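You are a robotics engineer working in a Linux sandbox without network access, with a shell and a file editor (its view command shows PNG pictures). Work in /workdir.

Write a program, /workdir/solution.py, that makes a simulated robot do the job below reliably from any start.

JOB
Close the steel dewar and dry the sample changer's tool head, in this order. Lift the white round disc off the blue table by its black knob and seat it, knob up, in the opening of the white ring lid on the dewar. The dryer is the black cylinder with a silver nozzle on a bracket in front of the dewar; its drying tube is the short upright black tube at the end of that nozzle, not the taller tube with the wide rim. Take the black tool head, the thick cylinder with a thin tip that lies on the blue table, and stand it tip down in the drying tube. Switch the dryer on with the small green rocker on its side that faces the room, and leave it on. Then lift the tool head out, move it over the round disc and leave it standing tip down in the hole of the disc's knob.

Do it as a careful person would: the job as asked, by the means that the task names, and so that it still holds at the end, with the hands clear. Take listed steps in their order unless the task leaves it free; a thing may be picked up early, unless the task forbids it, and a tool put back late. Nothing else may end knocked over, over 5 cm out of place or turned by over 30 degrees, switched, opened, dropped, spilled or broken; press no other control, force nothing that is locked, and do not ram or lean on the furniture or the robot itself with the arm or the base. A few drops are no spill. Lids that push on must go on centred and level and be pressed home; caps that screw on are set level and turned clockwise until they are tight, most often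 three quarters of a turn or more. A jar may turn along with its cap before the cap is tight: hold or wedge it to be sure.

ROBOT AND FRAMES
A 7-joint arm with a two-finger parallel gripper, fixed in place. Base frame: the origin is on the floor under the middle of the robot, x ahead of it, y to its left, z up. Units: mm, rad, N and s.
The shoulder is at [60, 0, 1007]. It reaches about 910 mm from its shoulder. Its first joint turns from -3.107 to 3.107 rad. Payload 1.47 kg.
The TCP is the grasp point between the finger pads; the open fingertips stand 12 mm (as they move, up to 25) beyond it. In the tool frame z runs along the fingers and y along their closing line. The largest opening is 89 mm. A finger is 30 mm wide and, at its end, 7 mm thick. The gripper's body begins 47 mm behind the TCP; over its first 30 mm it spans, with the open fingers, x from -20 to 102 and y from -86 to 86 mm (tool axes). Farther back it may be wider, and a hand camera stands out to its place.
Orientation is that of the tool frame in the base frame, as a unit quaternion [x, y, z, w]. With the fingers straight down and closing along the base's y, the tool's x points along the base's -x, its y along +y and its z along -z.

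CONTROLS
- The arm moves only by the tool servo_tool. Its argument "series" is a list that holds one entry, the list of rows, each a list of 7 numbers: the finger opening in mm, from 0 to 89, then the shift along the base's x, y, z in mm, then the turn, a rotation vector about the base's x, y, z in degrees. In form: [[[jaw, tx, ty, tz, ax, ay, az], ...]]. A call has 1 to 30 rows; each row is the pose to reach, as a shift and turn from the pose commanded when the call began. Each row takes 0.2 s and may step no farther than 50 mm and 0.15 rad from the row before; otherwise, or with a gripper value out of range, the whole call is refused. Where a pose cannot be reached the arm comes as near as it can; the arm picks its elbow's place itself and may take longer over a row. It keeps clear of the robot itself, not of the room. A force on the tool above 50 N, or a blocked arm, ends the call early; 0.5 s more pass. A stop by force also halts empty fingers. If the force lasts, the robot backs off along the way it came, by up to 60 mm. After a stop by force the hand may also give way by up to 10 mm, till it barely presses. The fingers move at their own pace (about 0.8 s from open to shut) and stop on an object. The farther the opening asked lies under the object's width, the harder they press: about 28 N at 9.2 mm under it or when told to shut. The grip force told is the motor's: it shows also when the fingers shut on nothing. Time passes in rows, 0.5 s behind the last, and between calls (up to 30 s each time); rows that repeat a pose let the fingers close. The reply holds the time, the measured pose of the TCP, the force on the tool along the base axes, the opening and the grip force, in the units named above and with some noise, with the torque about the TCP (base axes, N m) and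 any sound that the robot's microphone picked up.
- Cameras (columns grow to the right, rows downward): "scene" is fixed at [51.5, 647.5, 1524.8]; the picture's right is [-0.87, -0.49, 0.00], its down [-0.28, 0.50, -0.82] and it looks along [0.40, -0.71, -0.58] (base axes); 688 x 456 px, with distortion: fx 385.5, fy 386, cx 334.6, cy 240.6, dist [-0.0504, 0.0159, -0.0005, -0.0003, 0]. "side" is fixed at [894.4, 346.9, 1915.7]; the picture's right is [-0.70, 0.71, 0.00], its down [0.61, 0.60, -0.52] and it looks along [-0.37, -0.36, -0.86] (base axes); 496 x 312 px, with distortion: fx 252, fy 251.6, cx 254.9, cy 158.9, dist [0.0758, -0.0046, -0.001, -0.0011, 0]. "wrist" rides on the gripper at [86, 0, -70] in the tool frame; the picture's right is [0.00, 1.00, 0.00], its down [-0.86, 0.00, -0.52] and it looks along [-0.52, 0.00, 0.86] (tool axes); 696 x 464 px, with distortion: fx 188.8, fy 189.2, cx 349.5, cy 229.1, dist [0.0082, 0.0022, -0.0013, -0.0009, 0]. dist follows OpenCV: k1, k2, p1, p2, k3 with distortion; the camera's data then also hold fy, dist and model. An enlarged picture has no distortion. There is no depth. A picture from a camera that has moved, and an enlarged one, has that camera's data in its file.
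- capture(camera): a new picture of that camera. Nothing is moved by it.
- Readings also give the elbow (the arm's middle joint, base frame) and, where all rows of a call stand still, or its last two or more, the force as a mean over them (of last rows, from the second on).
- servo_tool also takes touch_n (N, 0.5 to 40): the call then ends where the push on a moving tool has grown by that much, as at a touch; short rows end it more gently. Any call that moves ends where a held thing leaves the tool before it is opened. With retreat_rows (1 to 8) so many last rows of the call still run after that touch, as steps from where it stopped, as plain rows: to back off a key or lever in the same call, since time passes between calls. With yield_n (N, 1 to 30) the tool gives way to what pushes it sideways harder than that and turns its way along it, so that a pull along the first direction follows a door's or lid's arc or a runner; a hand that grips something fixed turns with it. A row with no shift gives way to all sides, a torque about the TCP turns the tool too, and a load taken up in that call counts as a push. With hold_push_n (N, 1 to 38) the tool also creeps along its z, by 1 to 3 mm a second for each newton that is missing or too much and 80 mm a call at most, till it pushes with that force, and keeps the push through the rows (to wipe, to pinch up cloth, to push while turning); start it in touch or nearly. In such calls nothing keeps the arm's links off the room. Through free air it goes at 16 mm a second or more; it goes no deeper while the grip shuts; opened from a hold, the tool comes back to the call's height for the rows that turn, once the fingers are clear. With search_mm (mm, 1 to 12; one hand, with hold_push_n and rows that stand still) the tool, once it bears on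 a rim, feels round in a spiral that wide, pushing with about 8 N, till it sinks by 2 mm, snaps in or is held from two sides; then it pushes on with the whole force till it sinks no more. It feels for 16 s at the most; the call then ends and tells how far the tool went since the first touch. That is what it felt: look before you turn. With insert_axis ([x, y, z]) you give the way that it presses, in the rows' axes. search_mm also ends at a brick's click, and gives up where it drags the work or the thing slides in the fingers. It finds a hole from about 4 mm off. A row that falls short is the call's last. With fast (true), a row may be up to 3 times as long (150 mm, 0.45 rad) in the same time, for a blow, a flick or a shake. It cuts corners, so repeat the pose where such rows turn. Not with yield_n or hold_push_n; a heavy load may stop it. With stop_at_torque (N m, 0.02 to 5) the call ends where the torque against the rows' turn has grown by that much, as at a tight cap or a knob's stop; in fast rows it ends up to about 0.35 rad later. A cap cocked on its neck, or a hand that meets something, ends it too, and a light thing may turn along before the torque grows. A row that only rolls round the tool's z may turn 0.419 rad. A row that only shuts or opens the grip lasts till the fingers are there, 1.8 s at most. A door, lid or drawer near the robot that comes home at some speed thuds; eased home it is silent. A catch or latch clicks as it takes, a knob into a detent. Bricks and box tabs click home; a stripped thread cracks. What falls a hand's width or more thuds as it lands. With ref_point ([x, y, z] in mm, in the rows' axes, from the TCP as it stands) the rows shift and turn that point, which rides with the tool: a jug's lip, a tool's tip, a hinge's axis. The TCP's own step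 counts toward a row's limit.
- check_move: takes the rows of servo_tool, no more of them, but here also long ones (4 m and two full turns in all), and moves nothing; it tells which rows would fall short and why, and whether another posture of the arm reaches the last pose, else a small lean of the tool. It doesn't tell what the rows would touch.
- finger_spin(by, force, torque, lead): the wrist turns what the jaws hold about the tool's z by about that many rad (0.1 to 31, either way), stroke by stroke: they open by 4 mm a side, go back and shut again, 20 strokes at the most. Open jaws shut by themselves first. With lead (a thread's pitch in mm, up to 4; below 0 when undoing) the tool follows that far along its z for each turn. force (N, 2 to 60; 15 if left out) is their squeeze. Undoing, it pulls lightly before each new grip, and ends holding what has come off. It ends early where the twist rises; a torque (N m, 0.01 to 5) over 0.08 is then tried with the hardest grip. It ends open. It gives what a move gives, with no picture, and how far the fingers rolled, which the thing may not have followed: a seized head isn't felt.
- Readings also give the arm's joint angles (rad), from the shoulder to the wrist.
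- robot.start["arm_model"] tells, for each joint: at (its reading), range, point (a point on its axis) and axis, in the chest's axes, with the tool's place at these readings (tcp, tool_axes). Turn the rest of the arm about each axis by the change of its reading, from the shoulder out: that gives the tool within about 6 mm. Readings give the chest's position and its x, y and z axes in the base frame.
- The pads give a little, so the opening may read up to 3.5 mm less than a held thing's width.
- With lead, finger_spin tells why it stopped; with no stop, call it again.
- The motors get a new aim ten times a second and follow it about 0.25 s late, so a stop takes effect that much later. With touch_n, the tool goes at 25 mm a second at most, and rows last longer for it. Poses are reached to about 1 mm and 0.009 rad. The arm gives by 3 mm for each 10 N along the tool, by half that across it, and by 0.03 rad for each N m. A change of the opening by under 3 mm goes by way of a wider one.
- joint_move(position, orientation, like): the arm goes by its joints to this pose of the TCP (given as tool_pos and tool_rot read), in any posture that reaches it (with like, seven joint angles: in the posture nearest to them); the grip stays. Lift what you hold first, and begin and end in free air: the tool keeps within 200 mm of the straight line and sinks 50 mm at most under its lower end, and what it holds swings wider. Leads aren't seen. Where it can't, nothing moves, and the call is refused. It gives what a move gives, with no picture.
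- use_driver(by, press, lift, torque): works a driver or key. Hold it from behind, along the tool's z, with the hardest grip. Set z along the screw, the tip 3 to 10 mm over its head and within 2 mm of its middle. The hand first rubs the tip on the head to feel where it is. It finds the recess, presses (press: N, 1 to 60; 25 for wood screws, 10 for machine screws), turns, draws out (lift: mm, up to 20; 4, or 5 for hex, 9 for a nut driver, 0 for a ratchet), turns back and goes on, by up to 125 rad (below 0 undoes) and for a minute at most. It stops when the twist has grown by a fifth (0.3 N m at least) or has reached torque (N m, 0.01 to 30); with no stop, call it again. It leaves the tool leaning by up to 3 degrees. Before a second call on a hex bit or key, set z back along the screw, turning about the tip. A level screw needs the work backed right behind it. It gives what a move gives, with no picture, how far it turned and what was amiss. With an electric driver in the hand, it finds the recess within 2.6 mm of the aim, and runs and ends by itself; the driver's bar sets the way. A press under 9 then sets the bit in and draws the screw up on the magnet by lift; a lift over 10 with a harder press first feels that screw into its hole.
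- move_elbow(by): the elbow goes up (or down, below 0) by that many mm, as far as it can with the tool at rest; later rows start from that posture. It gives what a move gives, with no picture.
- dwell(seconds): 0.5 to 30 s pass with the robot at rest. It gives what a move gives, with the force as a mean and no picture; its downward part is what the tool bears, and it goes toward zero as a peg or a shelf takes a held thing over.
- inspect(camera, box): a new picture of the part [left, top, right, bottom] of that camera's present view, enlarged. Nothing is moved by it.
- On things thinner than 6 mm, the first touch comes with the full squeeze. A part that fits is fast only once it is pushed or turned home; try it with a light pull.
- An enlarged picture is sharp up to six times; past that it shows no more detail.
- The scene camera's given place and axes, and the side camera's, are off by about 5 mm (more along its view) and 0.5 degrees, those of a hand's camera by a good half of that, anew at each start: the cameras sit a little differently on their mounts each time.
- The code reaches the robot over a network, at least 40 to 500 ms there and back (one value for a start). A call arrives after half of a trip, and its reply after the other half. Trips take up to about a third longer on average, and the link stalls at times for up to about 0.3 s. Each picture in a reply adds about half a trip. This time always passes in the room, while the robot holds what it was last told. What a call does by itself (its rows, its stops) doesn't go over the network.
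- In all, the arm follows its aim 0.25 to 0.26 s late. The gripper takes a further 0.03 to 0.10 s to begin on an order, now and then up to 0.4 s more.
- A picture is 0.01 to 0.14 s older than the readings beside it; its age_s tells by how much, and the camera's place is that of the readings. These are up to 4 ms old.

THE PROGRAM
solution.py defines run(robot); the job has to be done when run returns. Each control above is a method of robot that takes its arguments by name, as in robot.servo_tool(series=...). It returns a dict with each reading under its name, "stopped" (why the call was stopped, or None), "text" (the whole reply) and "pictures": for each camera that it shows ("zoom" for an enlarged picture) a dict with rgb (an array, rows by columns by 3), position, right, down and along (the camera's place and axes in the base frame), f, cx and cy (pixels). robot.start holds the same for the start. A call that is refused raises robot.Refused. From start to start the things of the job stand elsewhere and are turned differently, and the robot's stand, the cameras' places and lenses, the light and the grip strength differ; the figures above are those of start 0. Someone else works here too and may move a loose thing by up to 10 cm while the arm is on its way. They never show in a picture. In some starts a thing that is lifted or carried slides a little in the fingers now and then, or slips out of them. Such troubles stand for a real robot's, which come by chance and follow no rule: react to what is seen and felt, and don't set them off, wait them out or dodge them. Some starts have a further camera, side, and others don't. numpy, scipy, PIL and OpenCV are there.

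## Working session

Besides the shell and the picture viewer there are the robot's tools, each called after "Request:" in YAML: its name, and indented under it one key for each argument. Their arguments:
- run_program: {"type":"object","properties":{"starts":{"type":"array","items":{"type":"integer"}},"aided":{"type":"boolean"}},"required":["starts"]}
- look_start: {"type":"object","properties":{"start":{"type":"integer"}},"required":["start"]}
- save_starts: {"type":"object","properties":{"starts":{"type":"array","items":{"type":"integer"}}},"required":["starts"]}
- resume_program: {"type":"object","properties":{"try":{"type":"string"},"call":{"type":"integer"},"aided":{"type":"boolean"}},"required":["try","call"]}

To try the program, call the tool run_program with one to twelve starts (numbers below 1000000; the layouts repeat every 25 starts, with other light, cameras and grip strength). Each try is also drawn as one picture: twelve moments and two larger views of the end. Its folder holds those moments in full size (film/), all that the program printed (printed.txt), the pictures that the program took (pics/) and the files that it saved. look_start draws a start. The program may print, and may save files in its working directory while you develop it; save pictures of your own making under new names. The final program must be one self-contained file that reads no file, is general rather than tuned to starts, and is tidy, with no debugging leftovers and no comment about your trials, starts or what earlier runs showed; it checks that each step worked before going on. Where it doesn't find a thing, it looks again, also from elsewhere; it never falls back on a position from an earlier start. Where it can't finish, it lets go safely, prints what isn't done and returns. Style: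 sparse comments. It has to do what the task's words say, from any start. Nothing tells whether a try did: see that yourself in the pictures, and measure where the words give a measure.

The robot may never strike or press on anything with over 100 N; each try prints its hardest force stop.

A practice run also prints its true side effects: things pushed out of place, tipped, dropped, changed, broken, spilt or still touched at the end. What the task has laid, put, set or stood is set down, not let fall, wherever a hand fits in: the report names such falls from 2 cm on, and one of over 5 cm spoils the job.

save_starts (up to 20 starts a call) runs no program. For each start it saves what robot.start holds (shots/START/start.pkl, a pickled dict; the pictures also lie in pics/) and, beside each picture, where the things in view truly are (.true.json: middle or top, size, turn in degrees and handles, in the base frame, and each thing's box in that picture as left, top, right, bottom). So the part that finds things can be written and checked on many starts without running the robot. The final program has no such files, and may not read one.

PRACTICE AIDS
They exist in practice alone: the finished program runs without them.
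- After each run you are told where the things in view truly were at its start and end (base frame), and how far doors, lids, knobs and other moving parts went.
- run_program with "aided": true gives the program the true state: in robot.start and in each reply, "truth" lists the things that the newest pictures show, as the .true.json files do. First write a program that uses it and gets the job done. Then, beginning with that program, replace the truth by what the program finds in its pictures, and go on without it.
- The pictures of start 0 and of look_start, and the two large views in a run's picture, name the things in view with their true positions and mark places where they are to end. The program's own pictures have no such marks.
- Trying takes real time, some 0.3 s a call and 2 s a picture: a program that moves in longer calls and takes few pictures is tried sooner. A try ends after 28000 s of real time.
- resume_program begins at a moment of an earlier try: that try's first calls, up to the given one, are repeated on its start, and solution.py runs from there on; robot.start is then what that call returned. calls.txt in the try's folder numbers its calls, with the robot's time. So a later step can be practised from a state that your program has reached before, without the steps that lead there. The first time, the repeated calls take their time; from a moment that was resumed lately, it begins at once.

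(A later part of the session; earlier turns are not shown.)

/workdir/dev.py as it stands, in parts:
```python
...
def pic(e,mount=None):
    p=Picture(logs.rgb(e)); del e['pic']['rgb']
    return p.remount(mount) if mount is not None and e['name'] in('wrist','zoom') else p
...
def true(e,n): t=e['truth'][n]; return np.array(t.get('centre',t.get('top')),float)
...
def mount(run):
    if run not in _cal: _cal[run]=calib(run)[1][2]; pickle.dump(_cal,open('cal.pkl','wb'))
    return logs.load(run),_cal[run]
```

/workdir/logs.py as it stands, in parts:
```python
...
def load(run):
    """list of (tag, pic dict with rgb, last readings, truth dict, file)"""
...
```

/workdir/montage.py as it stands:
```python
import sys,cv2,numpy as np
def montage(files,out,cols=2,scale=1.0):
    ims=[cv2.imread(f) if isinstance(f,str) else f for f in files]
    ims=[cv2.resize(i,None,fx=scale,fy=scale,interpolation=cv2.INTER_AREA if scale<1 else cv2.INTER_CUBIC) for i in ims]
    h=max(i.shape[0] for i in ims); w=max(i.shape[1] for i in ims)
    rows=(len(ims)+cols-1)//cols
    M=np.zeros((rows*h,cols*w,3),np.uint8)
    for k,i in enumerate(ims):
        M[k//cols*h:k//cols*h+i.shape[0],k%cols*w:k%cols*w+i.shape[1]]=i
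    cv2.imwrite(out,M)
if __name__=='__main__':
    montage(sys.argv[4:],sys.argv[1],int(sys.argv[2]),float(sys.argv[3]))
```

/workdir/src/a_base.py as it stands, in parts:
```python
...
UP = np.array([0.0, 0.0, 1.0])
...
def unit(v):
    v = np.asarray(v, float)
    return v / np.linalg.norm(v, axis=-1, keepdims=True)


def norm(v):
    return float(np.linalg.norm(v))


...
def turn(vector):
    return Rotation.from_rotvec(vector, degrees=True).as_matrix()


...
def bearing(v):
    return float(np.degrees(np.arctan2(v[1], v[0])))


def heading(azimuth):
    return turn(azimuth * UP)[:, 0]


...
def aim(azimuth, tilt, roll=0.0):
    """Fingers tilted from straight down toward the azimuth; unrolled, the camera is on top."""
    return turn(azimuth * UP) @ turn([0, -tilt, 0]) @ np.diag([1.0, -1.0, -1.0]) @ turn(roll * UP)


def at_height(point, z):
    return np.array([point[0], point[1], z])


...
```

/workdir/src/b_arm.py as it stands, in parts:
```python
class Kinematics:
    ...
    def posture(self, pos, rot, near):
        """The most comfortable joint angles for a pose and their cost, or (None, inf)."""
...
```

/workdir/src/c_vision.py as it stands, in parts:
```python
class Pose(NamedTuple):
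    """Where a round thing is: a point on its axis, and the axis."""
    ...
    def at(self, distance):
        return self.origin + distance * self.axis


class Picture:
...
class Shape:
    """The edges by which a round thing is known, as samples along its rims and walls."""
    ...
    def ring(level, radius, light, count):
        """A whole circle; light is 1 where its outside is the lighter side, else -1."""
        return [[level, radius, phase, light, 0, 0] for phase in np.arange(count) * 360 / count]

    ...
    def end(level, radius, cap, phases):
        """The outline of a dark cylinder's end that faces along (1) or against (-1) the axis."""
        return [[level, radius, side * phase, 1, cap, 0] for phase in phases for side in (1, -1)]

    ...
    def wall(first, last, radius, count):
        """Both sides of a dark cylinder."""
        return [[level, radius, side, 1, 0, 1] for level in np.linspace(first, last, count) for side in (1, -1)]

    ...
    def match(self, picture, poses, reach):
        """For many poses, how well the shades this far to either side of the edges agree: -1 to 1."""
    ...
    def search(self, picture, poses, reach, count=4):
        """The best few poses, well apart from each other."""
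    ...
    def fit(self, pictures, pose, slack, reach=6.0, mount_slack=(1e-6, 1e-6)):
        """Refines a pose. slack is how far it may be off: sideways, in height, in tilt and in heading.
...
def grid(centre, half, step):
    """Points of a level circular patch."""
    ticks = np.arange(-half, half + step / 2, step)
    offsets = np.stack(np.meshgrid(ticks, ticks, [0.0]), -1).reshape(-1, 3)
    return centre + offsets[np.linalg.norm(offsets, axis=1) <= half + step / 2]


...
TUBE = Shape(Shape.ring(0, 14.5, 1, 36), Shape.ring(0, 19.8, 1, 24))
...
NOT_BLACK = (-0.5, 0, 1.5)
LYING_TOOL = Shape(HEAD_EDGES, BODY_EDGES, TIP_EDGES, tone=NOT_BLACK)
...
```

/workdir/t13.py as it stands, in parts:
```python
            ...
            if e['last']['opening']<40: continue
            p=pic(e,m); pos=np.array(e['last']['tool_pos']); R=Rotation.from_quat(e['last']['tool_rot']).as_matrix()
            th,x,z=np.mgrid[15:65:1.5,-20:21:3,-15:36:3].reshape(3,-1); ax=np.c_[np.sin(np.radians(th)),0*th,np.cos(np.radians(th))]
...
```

View /workdir/v/a.png

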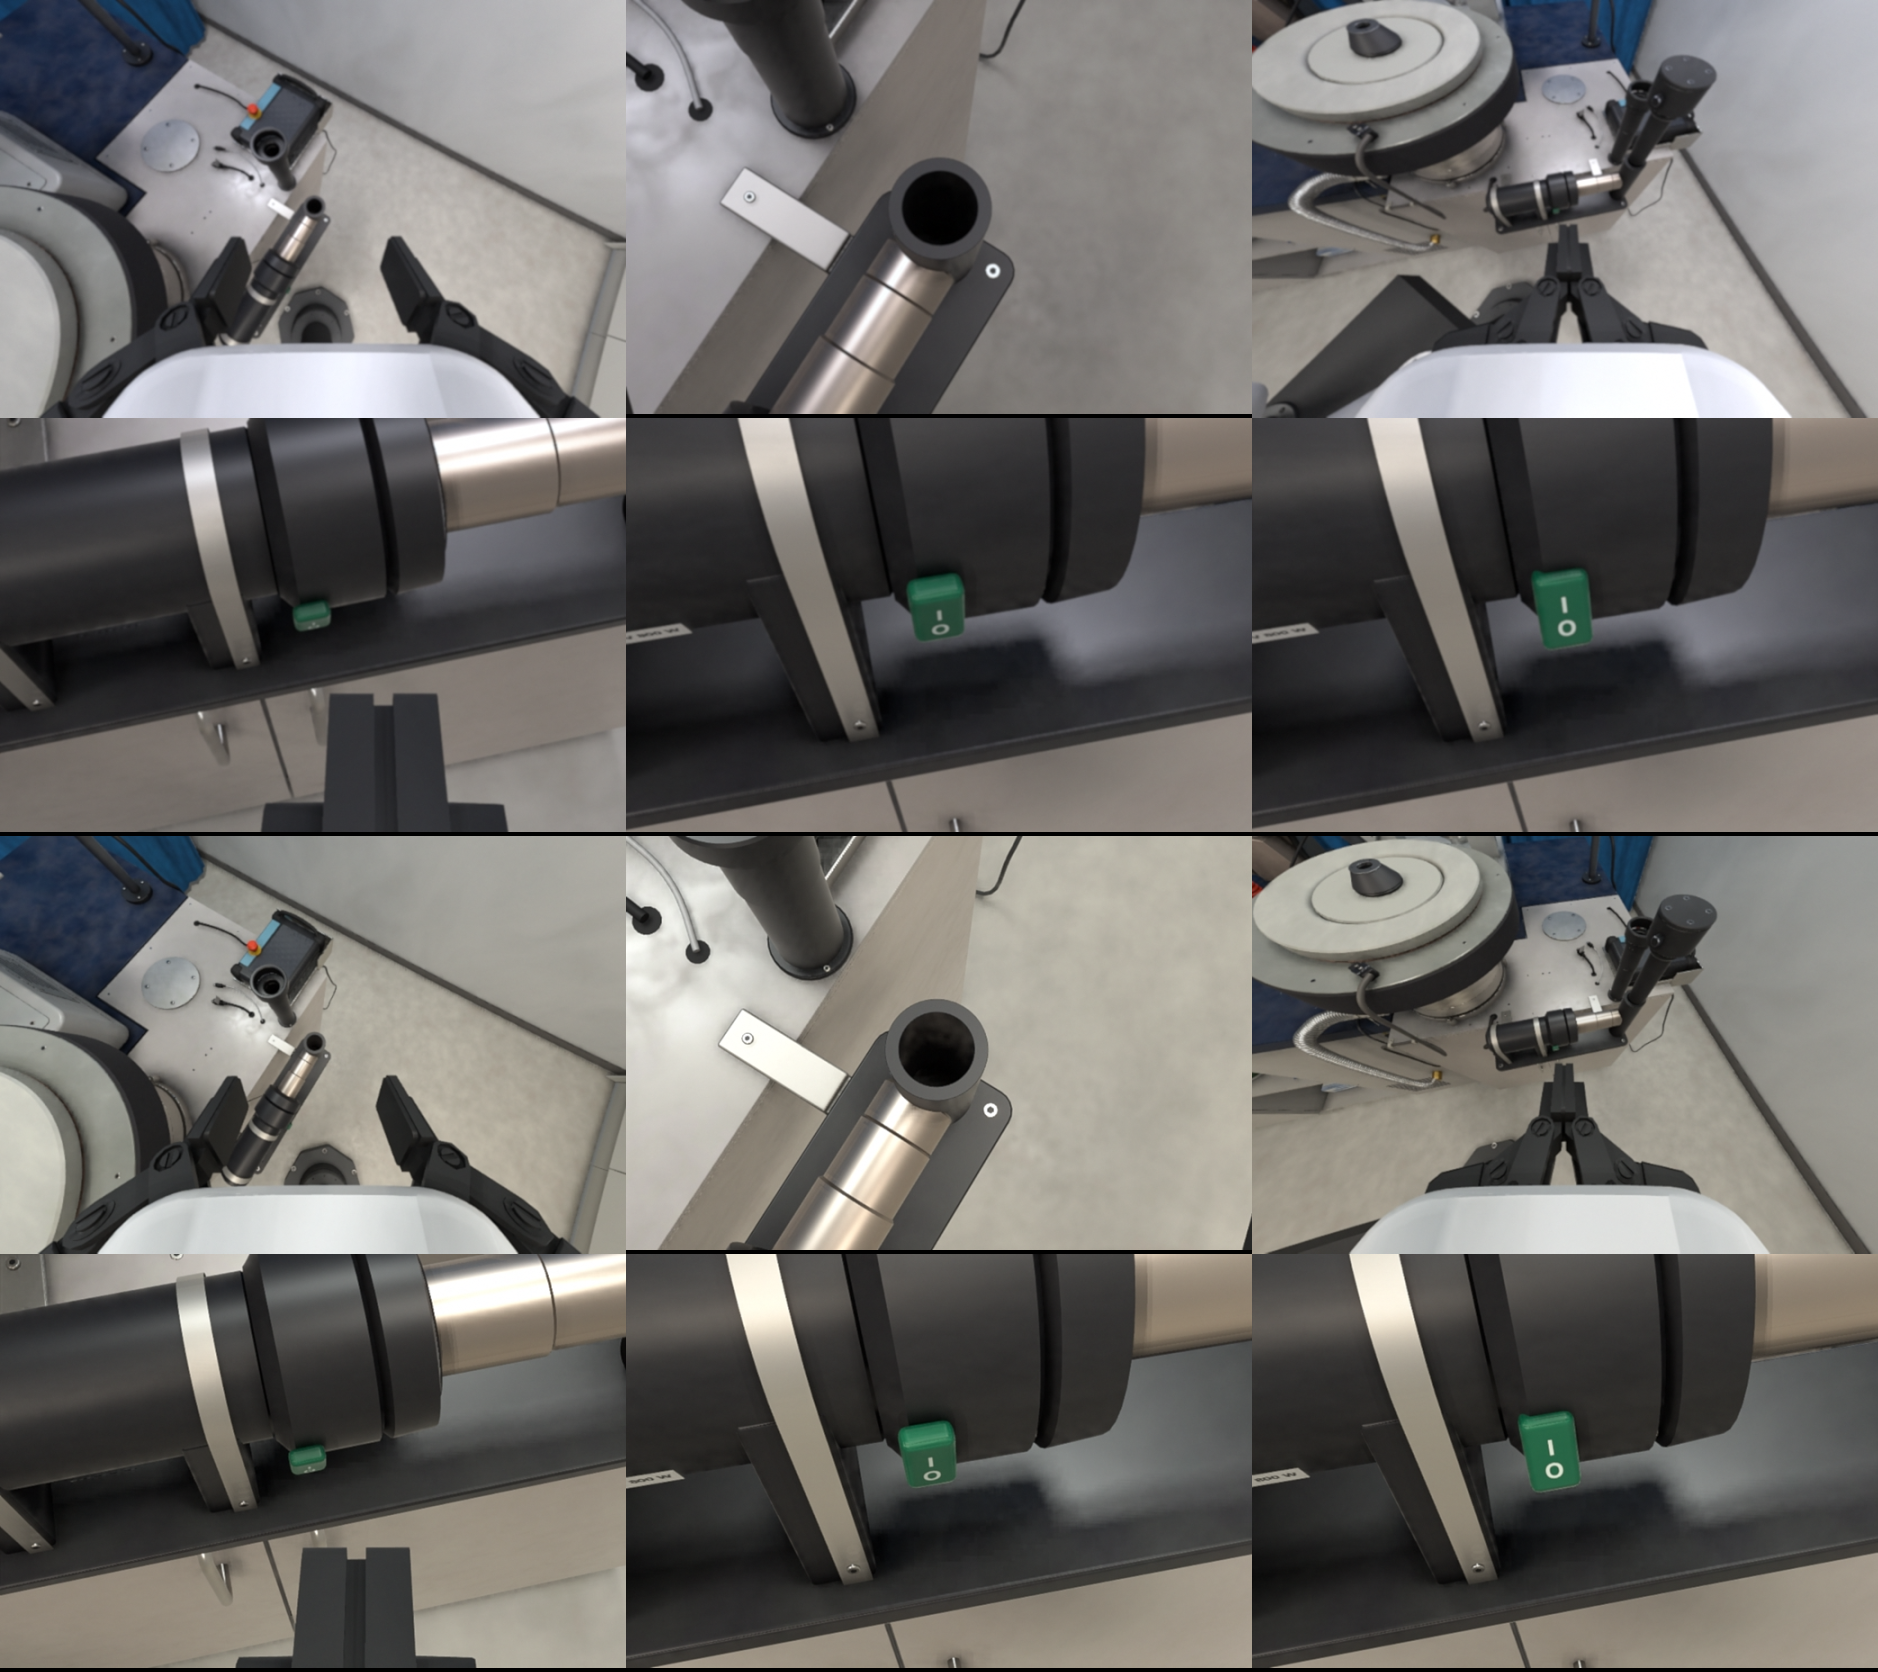

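```bash
cd /workdir && cat > t18.py <<'E'
from dev import *
def green(p):
    r,g,b=np.moveaxis(cv2.GaussianBlur(p.rgb,(0,0),1),-1,0)
    mask=(g>1.45*r+8)&(g>1.15*b+2)
    n,lab,st,cen=cv2.connectedComponentsWithStats(mask.astype(np.uint8))
    if n<2: return None
    k=1+st[1:,4].argmax()
    return st[k],st[k,:2]+(st[k,2:4]-1)/2,sorted(st[1:,4])[::-1][:3]
def ray(p,uv): return unit(np.r_[(uv-p.middle)/p.focal,1]@p.axes)
for run in sorted(glob.glob('runs/01[34]_*')):
    L,m=mount(run); E={e['tag']:e for e in L}
    if 'switch2' not in E: continue
    P=[pic(E[t],m) for t in('switch0','switch1','switch2')]; G=[green(p) for p in P]
    A=[np.eye(3)-np.outer(ray(p,g[1]),ray(p,g[1])) for p,g in zip(P[:2],G[:2])]
    x=np.linalg.solve(sum(A),sum(a@p.eye for a,p in zip(A,P)))
    t=E['switch1']['truth']; D=true(E['switch1'],'ring lid seat'); S=turn((t['ring lid seat']['yaw']+90)*UP)
    d=norm(x-P[1].eye)/P[1].focal[0]
    print(run,(x-at_height(D,0))@S,[g[0][2:4]*d for g in G[1:]],[g[2] for g in G],green(pic(E['switchwide'],m)),t.get('dryer switch'))
TT=Shape(Shape.ring(0, 14.5, 1, 12), Shape.ring(0, 19.8, 1, 12))
for run in sorted(glob.glob('runs/01[34]_*')):
    L,m=mount(run); E={e['tag']:e for e in L}
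    c=at_height(true(E['tube0'],'drying tube'),926.5); t0=time.time()
    p=pic(E['tubewide'],m); z=pic(E['tube0'],m)
    cand=TT.search(p,Pose(grid(c+[1,1,0],200,3)),2.6,5)
    print(run,[(np.round((k.origin-c)[:2]).tolist(),TT.match(p,Pose(k.origin[None]),2.6).round(2)[0]) for k in cand],'%.1f'%(time.time()-t0))
    k=TUBE.search(z,Pose(grid(c+[.3,.3,0],12,1)),1.5,3)
    print('    ',[(np.round(f[0].origin-c,1).tolist(),round(f[1],2)) for f in [TUBE.fit([z],j,(5,.5,.01,.01),2) for j in k]])
E
python3 t18.py 2>&1 | sed 's/np.float[0-9]*//g; s/np.int32//g; s/array//g'
```

```text
runs/013_start0 [-281.04 -229.13  863.03] [([13.64, 16.02]), ([14.94, 19.27])] [[(761)], [(3480), (2)], [(4391), (51)]] None {'name': 'dryer switch', 'centre': [397.0, -448.0, 863.0], 'handles': [[394.0, -448.0, 862.0]], 'moves': 'turns', 'axis': [0.0, -1.0, 0.0], 'pivot': [399.0, -448.0, 863.0], 'now': 12.0, 'shut_open': [12.0, -12.0]}
runs/013_start19 [-280.87 -228.79  864.53] [([13.92, 16.74]), ([15.  , 19.57])] [[(668)], [(3666), (8)], [(4434), (40)]] None {'name': 'dryer switch', 'centre': [147.0, -498.0, 863.0], 'handles': [[144.0, -498.0, 862.0]], 'moves': 'turns', 'axis': [0.0, -1.0, 0.0], 'pivot': [149.0, -498.0, 863.0], 'now': 12.0, 'shut_open': [12.0, -12.0]}
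runs/014_start3 [-278.88 -229.61  861.79] [([13.79, 16.63]), ([14.66, 19.7 ])] [[(706)], [(3450)], [(4352), (36)]] None {'name': 'dryer switch', 'centre': [456.0, -36.0, 863.0], 'handles': [[454.0, -38.0, 862.0]], 'moves': 'turns', 'axis': [0.71, -0.71, 0.0], 'pivot': [457.0, -34.0, 863.0], 'now': 12.0, 'shut_open': [12.0, -12.0]}
runs/014_start7 [-280.31 -230.66  861.69] [([13.67, 16.22]), ([14.37, 19.24])] [[(662)], [(2990)], [(3781), (32)]] None {'name': 'dryer switch', 'centre': [347.0, -398.0, 863.0], 'handles': [[344.0, -398.0, 862.0]], 'moves': 'turns', 'axis': [0.0, -1.0, 0.0], 'pivot': [349.0, -398.0, 863.0], 'now': 12.0, 'shut_open': [12.0, -12.0]}
runs/014_start9 [-280.67 -230.27  862.17] [([13.71, 16.03]), ([14.63, 19.05])] [[(481)], [(2425), (9)], [(3655), (34)]] None {'name': 'dryer switch', 'centre': [491.0, -71.0, 863.0], 'handles': [[489.0, -73.0, 862.0]], 'moves': 'turns', 'axis': [0.71, -0.71, 0.0], 'pivot': [492.0, -70.0, 863.0], 'now': 12.0, 'shut_open': [12.0, -12.0]}
runs/013_start0 [([2.0, -4.0], (0.79)), ([-7.0, 5.0], (0.65)), ([68.0, -13.0], (0.64)), ([95.0, -28.0], (0.6)), ([197.0, -40.0], (0.6))] 0.4
     [([-0.4, 0.1, 0.3], (0.83)), ([-2.7, -5.0, -0.0], (0.33)), ([5.0, -1.3, 0.0], (0.33))]
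runs/013_start19 [([2.0, -4.0], (0.84)), ([-4.0, 2.0], (0.71)), ([71.0, -7.0], (0.67)), ([11.0, 197.0], (0.65)), ([95.0, -25.0], (0.65))] 0.4
     [([-0.2, 0.6, 0.2], (0.83)), ([-0.2, -5.2, -0.0], (0.3)), ([-5.3, -1.9, -0.0], (0.27))]
runs/013_start4 [([5.0, -1.0], (0.8)), ([2.0, 8.0], (0.68)), ([59.0, 38.0], (0.67)), ([-7.0, -1.0], (0.64)), ([-91.0, -121.0], (0.63))] 0.5
     [([1.3, -0.0, 0.2], (0.83)), ([4.7, -4.3, 0.0], (0.32)), ([6.7, 0.4, 0.0], (0.28))]
runs/014_start1 [([2.0, -4.0], (0.82)), ([-7.0, 5.0], (0.66)), ([68.0, -13.0], (0.66)), ([95.0, -28.0], (0.63)), ([8.0, 5.0], (0.62))] 0.4
     [([0.5, -0.6, 0.2], (0.83)), ([-2.4, -5.3, -0.0], (0.28)), ([5.2, -3.6, -0.0], (0.27))]
runs/014_start10 [([2.0, -4.0], (0.8)), ([-7.0, 5.0], (0.68)), ([68.0, -13.0], (0.66)), ([194.0, -40.0], (0.66)), ([2.0, 5.0], (0.61))] 0.4
     [([0.9, -0.4, 0.1], (0.82)), ([2.1, -5.7, 0.0], (0.27)), ([-3.2, -3.9, 0.0], (0.27))]
runs/014_start3 [([5.0, -1.0], (0.8)), ([-10.0, -1.0], (0.71)), ([-1.0, 5.0], (0.69)), ([56.0, 41.0], (0.67)), ([-193.0, 44.0], (0.64))] 0.3
     [([-0.5, 0.7, -0.0], (0.83)), ([2.4, -3.8, 0.0], (0.27)), ([-2.4, -4.5, -0.0], (0.25))]
runs/014_start4 [([5.0, -1.0], (0.81)), ([56.0, 38.0], (0.68)), ([-7.0, -1.0], (0.65)), ([2.0, 8.0], (0.64)), ([167.0, 110.0], (0.63))] 0.4
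     [([0.9, -0.1, 0.1], (0.83)), ([2.4, -5.3, -0.0], (0.33)), ([6.3, 0.0, 0.0], (0.25))]
runs/014_start5 [([5.0, -1.0], (0.79)), ([-10.0, -1.0], (0.65)), ([56.0, 38.0], (0.63)), ([2.0, 8.0], (0.62)), ([86.0, 47.0], (0.61))] 0.4
     [([0.6, 0.2, 0.2], (0.85)), ([1.0, -5.3, 0.0], (0.3)), ([5.1, -3.0, 0.0], (0.27))]
runs/014_start6 [([5.0, -1.0], (0.78)), ([-10.0, -1.0], (0.67)), ([56.0, 38.0], (0.65)), ([-1.0, 5.0], (0.62)), ([83.0, 47.0], (0.61))] 0.4
     [([-0.0, 0.2, 0.2], (0.83)), ([1.9, -5.0, -0.0], (0.32)), ([5.2, -2.1, -0.0], (0.27))]
runs/014_start7 [([2.0, -4.0], (0.8)), ([68.0, -13.0], (0.67)), ([92.0, -28.0], (0.66)), ([-7.0, 5.0], (0.63)), ([-28.0, 188.0], (0.61))] 0.4
     [([-0.6, -0.5, 0.0], (0.82)), ([-4.5, -4.4, -0.0], (0.3)), ([0.0, -5.9, 0.0], (0.25))]
runs/014_start9 [([5.0, -1.0], (0.78)), ([56.0, 38.0], (0.69)), ([167.0, 110.0], (0.62)), ([86.0, 47.0], (0.62)), ([-178.0, 8.0], (0.61))] 0.4
     [([0.4, -1.2, 0.2], (0.83)), ([3.4, -5.8, 0.0], (0.3)), ([5.2, 1.4, 0.0], (0.33))]
```

```bash
cd /workdir && cat > t19.py <<'E'
from dev import *
def thin(sh,n):
    o=copy(sh); k=np.linspace(0,len(sh.level)-1,n).round().astype(int)
    o.level,o.radius,o.phase,o.light,o.cap,o.is_wall=[a[k] for a in(sh.level,sh.radius,sh.phase,sh.light,sh.cap,sh.is_wall)]; return o
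def lying(c,half,step,heads):
    P=grid(at_height(c,822),half,step); a=np.array([heading(h)*np.cos(np.radians(7))-UP*np.sin(np.radians(7)) for h in heads])
    return Pose((P[:,None]+47*a).reshape(-1,3),np.tile(a,(len(P),1)))
T=thin(LYING_TOOL,29)
for run in sorted(glob.glob('runs/01[34]_*')):
    L,m=mount(run); E={e['tag']:e for e in L}
    if 'toolzoom' not in E: continue
    c=true(E['toolzoom'],'tool head'); t0=time.time()
    for tag in ('toolwide','tablewide'):
        t0=time.time(); p=pic(E[tag],m)
        cand=T.search(p,lying(c+[23,14,0],260,8,np.arange(2,360,7.5)),7,5)
        print(run[5:],tag,[(int(norm((k.at(-47)-c)[:2])),int(bearing(k.axis)),T.match(p,Pose(k.origin[None],k.axis[None]),7).round(2)[0]) for k in cand],'%.1f'%(time.time()-t0))
        if tag=='toolwide': k=cand[0]
    z=pic(E['toolzoom'],m); t0=time.time()
    cand=LYING_TOOL.search(z,lying(k.at(-47),21,3,bearing(k.axis)+np.arange(-12,13,2)),2.5,3)
    print('    ',[(np.round(f[0].at(-47)-c,1).tolist(),round(bearing(f[0].axis),1),round(f[1],2)) for f in [LYING_TOOL.fit([z],j,(10,1,.3,10),3.5) for j in cand]],'%.1f'%(time.time()-t0))
E
python3 t19.py 2>&1 | sed 's/np.float[0-9]*//g; s/np.int32//g; s/array//g'
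```

```text
013_start0 toolwide [(238, 61, (0.64)), (40, -133, (0.63)), (22, -148, (0.62)), (16, -148, (0.59)), (30, -140, (0.55))] 5.1
013_start0 tablewide [(23, 46, (0.8)), (6, 31, (0.78)), (206, -13, (0.71)), (206, 152, (0.71)), (24, -155, (0.7))] 5.1
     [] 0.2
013_start19 toolwide [(211, -117, (0.76)), (254, 77, (0.73)), (217, -110, (0.69)), (217, -140, (0.61)), (22, -148, (0.6))] 5.0
013_start19 tablewide [(23, 46, (0.79)), (6, 31, (0.76)), (22, 39, (0.72)), (24, -155, (0.69)), (201, 159, (0.67))] 5.1
     [] 0.2
014_start3 toolwide [(263, 122, (0.73)), (270, 129, (0.65)), (23, -103, (0.63)), (248, 114, (0.59)), (21, -103, (0.58))] 5.0
014_start3 tablewide [(27, 92, (0.77)), (23, 84, (0.74)), (14, 77, (0.71)), (243, 46, (0.66)), (243, -148, (0.66))] 5.2
     [] 0.3
014_start7 toolwide [(234, -65, (0.84)), (234, -65, (0.68)), (236, -65, (0.68)), (248, 69, (0.65)), (243, 9, (0.62))] 5.3
014_start7 tablewide [(23, 46, (0.7)), (207, -5, (0.69)), (6, 31, (0.68)), (24, 39, (0.66)), (207, 159, (0.63))] 5.2
     [] 0.2
014_start9 toolwide [(248, -13, (0.7)), (247, 122, (0.68)), (200, -65, (0.63)), (238, -13, (0.63)), (230, -20, (0.62))] 5.1
014_start9 tablewide [(27, 92, (0.77)), (19, 84, (0.72)), (14, 77, (0.7)), (230, -148, (0.68)), (35, 84, (0.67))] 4.6
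     [] 0.2
```

```bash
cd /workdir && cat > t20.py <<'E'
from dev import *
ims=[]
for run in ('013_start0','013_start19','014_start9'):
    L,m=mount('runs/'+run); E={e['tag']:e for e in L}
    for tag in('toolwide','tablewide'):
        p=pic(E[tag],m); ims.append(p.rgb[...,::-1].astype(np.uint8))
    p=pic(E['toolwide'],m); ims.append(cv2.cvtColor(np.clip(p.rgb@np.float32(NOT_BLACK)*1.5,0,255).astype(np.uint8),cv2.COLOR_GRAY2BGR))
montage(ims,'v/a.png',3,.9)
E
python3 t20.py
```

```text
(no output)
```

View /workdir/v/a.png

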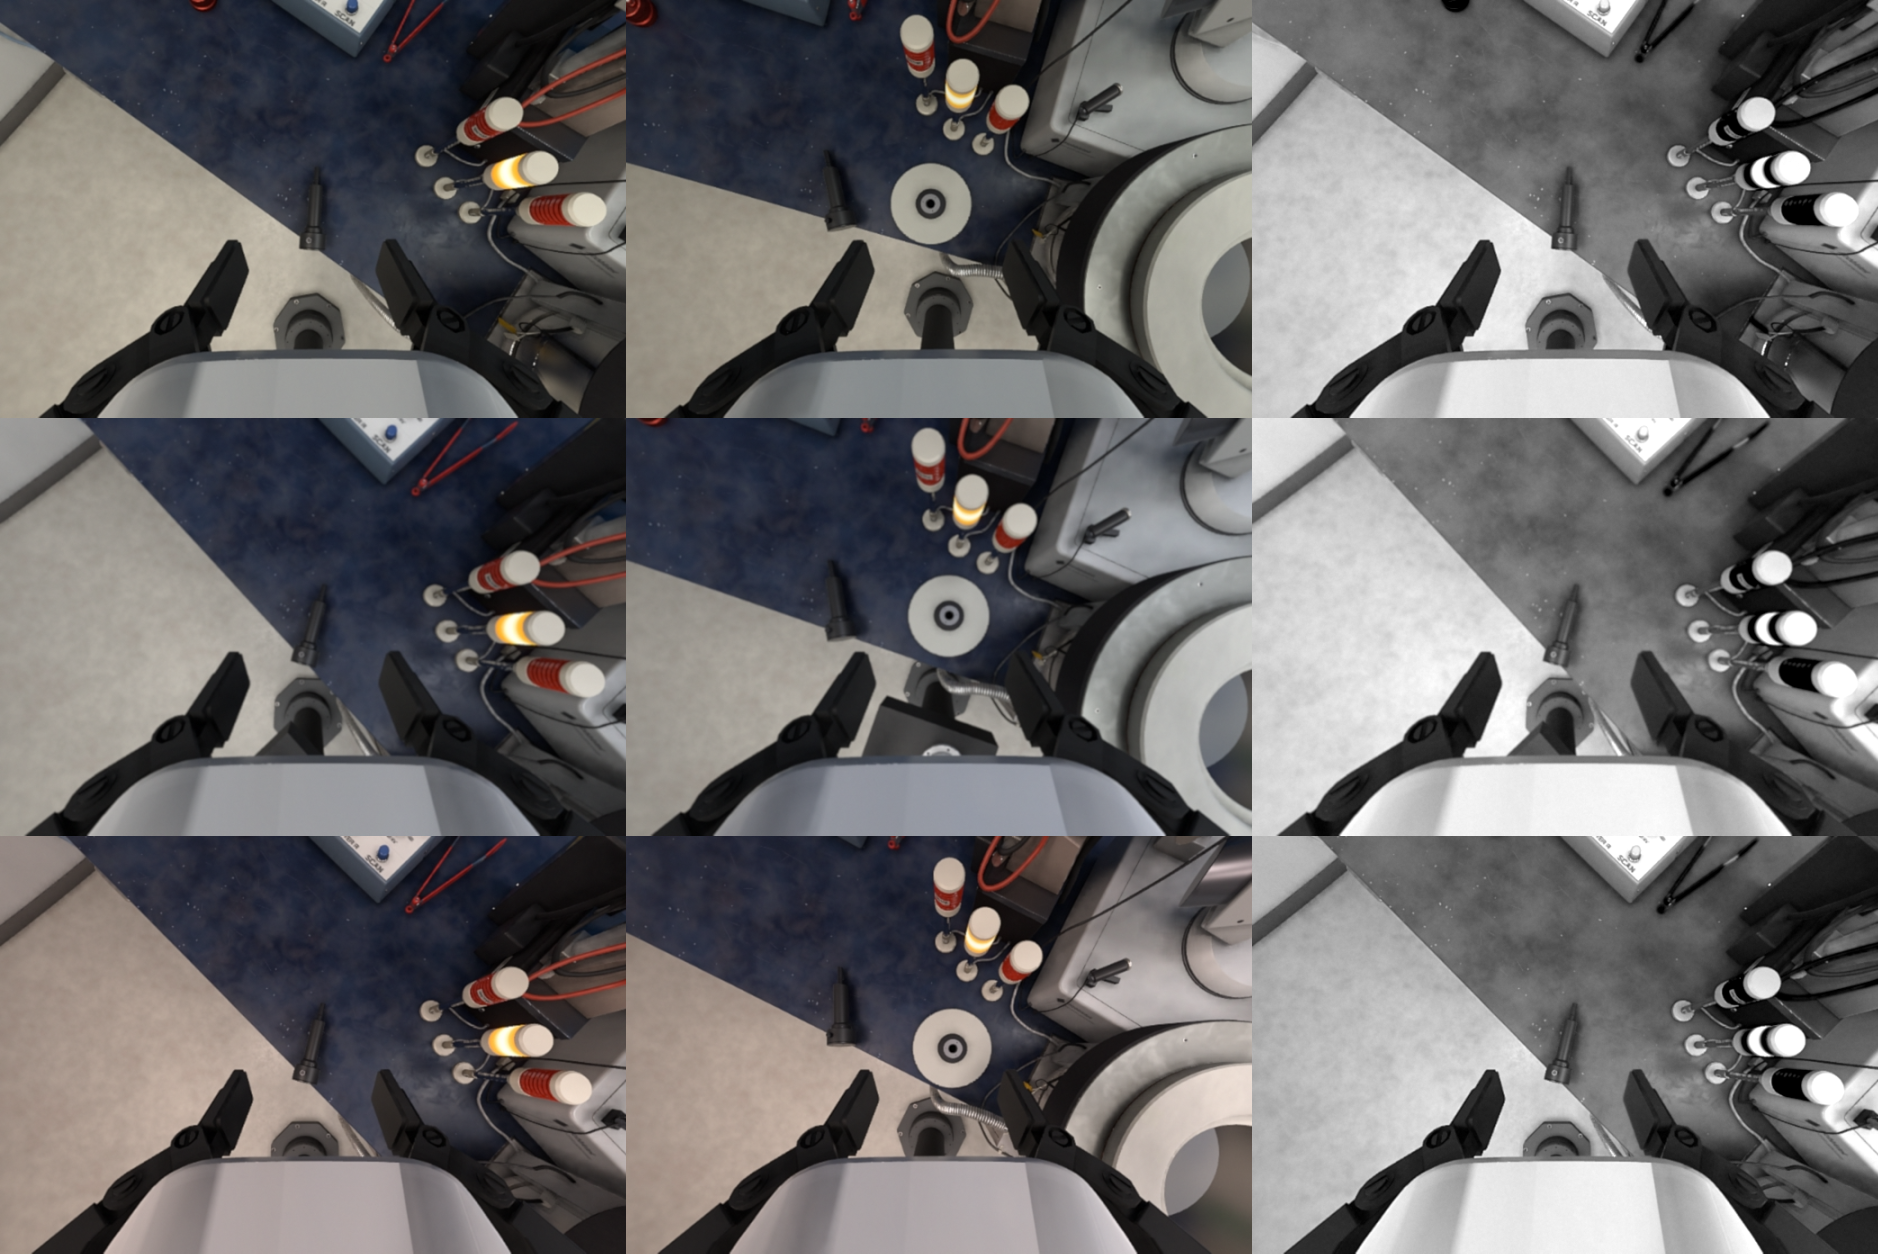

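```bash
cd /workdir && cat > t21.py <<'E'
from dev import *
import json
def lying(c,half,step,heads):
    P=grid(at_height(c,822),half,step); a=np.array([heading(h)*np.cos(np.radians(7))-UP*np.sin(np.radians(7)) for h in heads])
    return Pose((P[:,None]+47*a).reshape(-1,3),np.tile(a,(len(P),1)))
E=Shape.wall(-130,-112,28,2)+Shape.wall(-82,-8,14.55,6)+Shape.end(-106,28,1,(50,))+Shape.end(0,14.55,1,(45,))+Shape.wall(22,36,5.7,2)+Shape.end(45,5.7,1,(10,))
def show(T,p,c,az,reach):
    poses=lying(c+[23,14,0],200,8,np.arange(2,360,7.5)); sc=T.match(p,poses,reach)
    good=(np.linalg.norm((poses.at(-47)-c)[:,:2],axis=1)<22)&(poses.axis@heading(az)>.95)
    near=(np.linalg.norm((poses.at(-47)-c)[:,:2],axis=1)<60)
    return '%.2f/%.2f/%.2f'%(sc[good].max(),sc[near&~good].max(),sc[~near].max())
tones=[(-1,0,1),(-1,0,1.15),(-1,-.5,1.6)]
for run in sorted(glob.glob('runs/01[34]_*')):
    L,m=mount(run); D={e['tag']:e for e in L}
    if 'toolzoom' not in D: continue
    c=true(D['toolzoom'],'tool head'); az=D['toolzoom']['truth']['tool head']['yaw']+121
    print(run[5:],[show(Shape(E,tone=t),pic(D['toolwide'],m),c,az,6) for t in tones])
for n in range(0,25):
    S=pickle.load(open('shots/%d/start.pkl'%n,'rb')); T={}
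    for f in glob.glob('shots/%d/pics/*.true.json'%n): T.update({t['name']:t for t in json.load(open(f))['things']})
    c=np.array(T['tool head']['centre']); az=T['tool head']['yaw']+121
    print(n,[cam[:2]+' '+show(Shape(E,tone=tones[1]),Picture(S['pictures'][cam]),c,az,6) for cam in S['pictures']])
E
time python3 t21.py
```

```text
013_start0 ['0.84/0.74/0.55', '0.92/0.64/0.56', '0.84/0.68/0.55']
013_start19 ['0.81/0.66/0.62', '0.90/0.62/0.62', '0.86/0.67/0.65']
014_start3 ['0.86/0.73/0.72', '0.89/0.70/0.53', '0.91/0.74/0.55']
014_start7 ['0.82/0.65/0.54', '0.89/0.61/0.49', '0.94/0.65/0.51']
014_start9 ['0.88/0.75/0.70', '0.85/0.74/0.60', '0.88/0.76/0.71']
0 ['sc 0.98/0.79/0.57', 'wr 0.92/0.85/0.59', 'si 0.79/0.58/0.55']
1 ['sc 0.99/0.81/0.62', 'wr 0.91/0.73/0.59', 'si 0.91/0.66/0.61']
2 ['sc 0.74/0.73/0.54', 'wr 0.00/0.00/0.07', 'si 0.89/0.67/0.70']
3 ['sc 0.91/0.75/0.69', 'wr 0.36/0.37/0.54', 'si 0.88/0.73/0.63']
4 ['sc 0.94/0.62/0.50', 'wr 0.00/0.00/0.28', 'si 0.90/0.69/0.65']
5 ['sc 0.83/0.57/0.48', 'wr 0.96/0.80/0.71', 'si 0.97/0.74/0.57']
6 ['sc 0.93/0.70/0.57', 'wr 0.93/0.76/0.68', 'si 0.63/0.62/0.55']
7 ['sc 0.95/0.82/0.76', 'wr 0.73/0.74/0.78', 'si 0.63/0.56/0.44']
8 ['sc 0.85/0.59/0.55', 'wr 0.89/0.78/0.74', 'si 0.75/0.57/0.58']
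9 ['sc 0.86/0.66/0.57', 'wr 0.98/0.87/0.67', 'si 0.64/0.53/0.57']
10 ['sc 0.90/0.80/0.70', 'wr 0.93/0.89/0.69', 'si 0.98/0.72/0.65']
11 ['sc 0.97/0.70/0.56', 'wr 0.95/0.69/0.73', 'si 0.70/0.55/0.48']
12 ['sc 1.00/0.88/0.65', 'wr 0.92/0.83/0.63', 'si 0.93/0.71/0.62']
13 ['sc 0.99/0.76/0.59', 'wr 0.93/0.91/0.73', 'si 0.94/0.66/0.64']
14 ['sc 0.90/0.66/0.56', 'wr 0.00/0.00/0.30', 'si 0.79/0.64/0.57']
15 ['sc 0.87/0.89/0.65', 'wr 0.00/0.17/0.35', 'si 0.76/0.78/0.69']
16 ['sc 0.91/0.74/0.56', 'wr 0.07/0.15/0.54', 'si 0.70/0.51/0.47']
17 ['sc 0.99/0.70/0.62', 'wr 0.92/0.72/0.70', 'si 0.63/0.58/0.56']
18 ['sc 0.91/0.68/0.54', 'wr 0.30/0.45/0.57', 'si 0.96/0.70/0.63']
19 ['sc 0.93/0.71/0.61', 'wr 0.93/0.67/0.61', 'si 0.89/0.67/0.68']
20 ['sc 0.94/0.69/0.55', 'wr 0.94/0.70/0.72', 'si 0.63/0.62/0.55']
21 ['sc 0.97/0.69/0.54', 'wr 0.90/0.74/0.68', 'si 0.77/0.63/0.54']
22 ['sc 0.79/0.91/0.80', 'wr 0.82/0.69/0.68', 'si 0.92/0.80/0.63']
23 ['sc 0.98/0.76/0.56', 'wr 0.96/0.85/0.71', 'si 0.88/0.83/0.81']
24 ['sc 1.00/0.73/0.57', 'wr 0.97/0.79/0.74', 'si 0.98/0.71/0.60']
real	4m21.473s
user	3m54.532s
sys	0m24.784s
```

```bash
cd /workdir && cat > t22.py <<'E'
from dev import *
L,m=mount('runs/014_start3'); E={e['tag']:e for e in L}
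a,b=pic(E['tubewide']),pic(E['tube0']); print(a.axes-b.axes,a.eye-b.eye,b.focal,b.middle,b.rgb.shape)
S=pickle.load(open('shots/3/start.pkl','rb')); K=Kinematics(S); print(K.low,K.high)
for z,t in ((827,0),(827,2),(827,10),(1035,0),(1060,0),(1060,2),(1060,4),(1085,0),(1085,4),(1140,40),(1160,25),(1275,40),(1275,25)):
    out=[]
    for r in range(600,790,10):
        q=K.posture(np.array([60+r,0,z]),aim(0,t),K.zero)[0]
        if q is not None: out.append((r,round(q[3],2)))
    print(z,t,str(out[-5:]).replace('np.float64',''))
for n in range(25):
    S=pickle.load(open('shots/%d/start.pkl'%n,'rb')); print(n,S['tool_pos'],end='; ')
E
python3 t22.py; grep -h "left the tool\|STOP\|stopped" runs/*/trace.txt | cut -c1-250 | head -5; python3 - <<'E'
import pickle,glob
seen=set()
for f in glob.glob('/workdir/runs/*/log.pkl'):
    for l in pickle.load(open(f,'rb')):
        s=l['out'].get('stopped')
        if s and s[:40] not in seen: seen.add(s[:40]); print(repr(s))
        for t in l['out'].get('text','').splitlines():
            if t.startswith('heard') and t not in seen: seen.add(t); print(t)
E
```

```text
[[-0.  0. -0.]
 [ 0.  0. -0.]
 [ 0. -0.  0.]] [-0.1 -0.1  0. ] [870.6 870.6] [350.  229.9] (460, 696, 3)
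[-3.05 -2.02 -3.05 -0.05 -3.05 -1.66 -3.05] [3.05 2.06 3.05 3.16 3.05 3.11 3.05]
827 0 [(680, (1.12)), (690, (1.03)), (700, (0.92)), (710, (0.78)), (720, (0.55))]
827 2 [(690, (1.11)), (700, (1.01)), (710, (0.9)), (720, (0.76)), (730, (0.5))]
827 10 [(720, (1.15)), (730, (1.06)), (740, (0.95)), (750, (0.83)), (760, (0.64))]
1035 0 [(620, (1.1)), (630, (1.02)), (640, (0.92)), (650, (0.8)), (660, (0.61))]
1060 0 [(610, (1.08)), (620, (0.99)), (630, (0.89)), (640, (0.76)), (650, (0.55))]
1060 2 [(620, (1.08)), (630, (0.99)), (640, (0.89)), (650, (0.76)), (660, (0.55))]
1060 4 [(630, (1.08)), (640, (0.99)), (650, (0.89)), (660, (0.76)), (670, (0.55))]
1085 0 [(600, (1.04)), (610, (0.95)), (620, (0.84)), (630, (0.69)), (640, (0.43))]
1085 4 [(620, (1.04)), (630, (0.95)), (640, (0.84)), (650, (0.7)), (660, (0.44))]
1140 40 [(740, (1.26)), (750, (1.19)), (760, (1.12)), (770, (1.03)), (780, (0.94))]
1160 25 [(680, (1.07)), (690, (0.99)), (700, (0.89)), (710, (0.77)), (720, (0.59))]
1275 40 [(680, (1.03)), (690, (0.95)), (700, (0.85)), (710, (0.73)), (720, (0.53))]
1275 25 [(600, (0.92)), (610, (0.83)), (620, (0.72)), (630, (0.53))]
0 [234.8, -313.2, 1255.4]; 1 [320.3, -288.0, 1223.1]; 2 [470.0, -37.1, 1197.7]; 3 [294.1, 126.9, 1320.5]; 4 [379.1, 98.7, 1228.9]; 5 [148.2, 284.2, 1288.5]; 6 [283.1, 149.9, 1286.2]; 7 [338.8, 225.8, 1223.4]; 8 [61.3, -314.2, 1292.0]; 9 [117.0, 373.7, 1221.8]; 10 [231.1, -222.0, 1307.0]; 11 [399.7, 11.4, 1251.9]; 12 [235.9, -312.9, 1257.8]; 13 [273.6, -293.3, 1247.4]; 14 [389.1, -44.9, 1263.7]; 15 [316.2, 50.9, 1278.7]; 16 [304.8, 100.0, 1266.4]; 17 [320.5, -224.7, 1256.0]; 18 [284.7, 146.5, 1275.2]; 19 [352.2, -171.2, 1256.4]; 20 [316.3, 225.6, 1286.6]; 21 [315.5, 54.1, 1318.8]; 22 [295.2, 124.5, 1301.9]; 23 [315.2, -57.2, 1307.0]; 24 [390.7, 113.1,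 1242.7]; #23 servo t=37 p=[694.0, 151.3, 824.5] F=[0.3, 0.5, -0.2] o=80.1 q=[0.21, 0.76, 0.02, 1.36, 0.04, 1.01, -1.37] stopped in row 14: the force on the tool changed by as much as was asked; the commanded po 
#30 servo t=48 p=[686.4, 203.5, 824.4] F=[1.0, -1.5, 0.3] o=80.1 q=[0.28, 0.78, 0.04, 1.32, 0.03, 1.02, -1.28] stopped in row 13: the force on the tool changed by as much as was asked; the commanded po 
#23 servo t=38 p=[679.7, 182.5, 823.3] F=[0.3, -0.5, 2.6] o=79.8 q=[0.24, 0.74, 0.04, 1.4, 0.03, 0.99, -1.32] stopped in row 13: the force on the tool changed by as much as was asked; the commanded po 
#30 servo t=50 p=[682.1, 268.8, 824.4] F=[-0.1, 0.2, 1.6] o=79.8 q=[0.37, 0.87, 0.03, 1.18, 0.03, 1.08, -1.19] stopped in row 14: the force on the tool changed by as much as was asked; the commanded po 
#37 servo t=58 p=[681.4, 267.8, 861.5] F=[-0.2, 0.0, 0.2] o=0.0 q=[0.37, 0.81, 0.04, 1.16, 0.02, 1.14, -1.18] stopped in row 1: the held thing left the tool; the commanded pose is now the measured one 
"stopped in row 14: the force on the tool changed by as much as was asked; the commanded pose now lies on the row's line, as far along as the tool got"
heard: thud
"stopped in row 13: the force on the tool changed by as much as was asked; the commanded pose now lies on the row's line, as far along as the tool got"
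"stopped in row 12: the force on the tool changed by as much as was asked; the commanded pose now lies on the row's line, as far along as the tool got"
"stopped in row 21: the force on the tool changed by as much as was asked; the commanded pose now lies on the row's line, as far along as the tool got"
heard: click
"stopped in row 7: the force on the tool changed by as much as was asked; the commanded pose now lies on the row's line, as far along as the tool got"
"stopped in row 10: the force on the tool changed by as much as was asked; the commanded pose now lies on the row's line, as far along as the tool got"
"stopped in row 8: the force on the tool changed by as much as was asked; the commanded pose now lies on the row's line, as far along as the tool got"
"stopped in row 11: the force on the tool changed by as much as was asked; the commanded pose now lies on the row's line, as far along as the tool got"
'stopped in row 5: the held thing left the tool; the commanded pose is now the measured one'
'stopped in row 6: the held thing left the tool; the commanded pose is now the measured one'
'stopped in row 8: the held thing left the tool; the commanded pose is now the measured one'
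"stopped in row 6: the force on the tool changed by as much as was asked; the commanded pose now lies on the row's line, as far along as the tool got"
'stopped in row 7: the held thing left the tool; the commanded pose is now the measured one'
"stopped in row 9: the force on the tool changed by as much as was asked; the commanded pose now lies on the row's line, as far along as the tool got"
'stopped in row 11: the held thing left the tool; the commanded pose is now the measured one'
'stopped in row 9: the held thing left the tool; the commanded pose is now the measured one'
'stopped in row 4: the held thing left the tool; the commanded pose is now the measured one'
"stopped in row 2: the force on the tool changed by as much as was asked; the commanded pose now lies on the row's line, as far along as the tool got"
'stopped in row 1: the held thing left the tool; the commanded pose is now the measured one'
```

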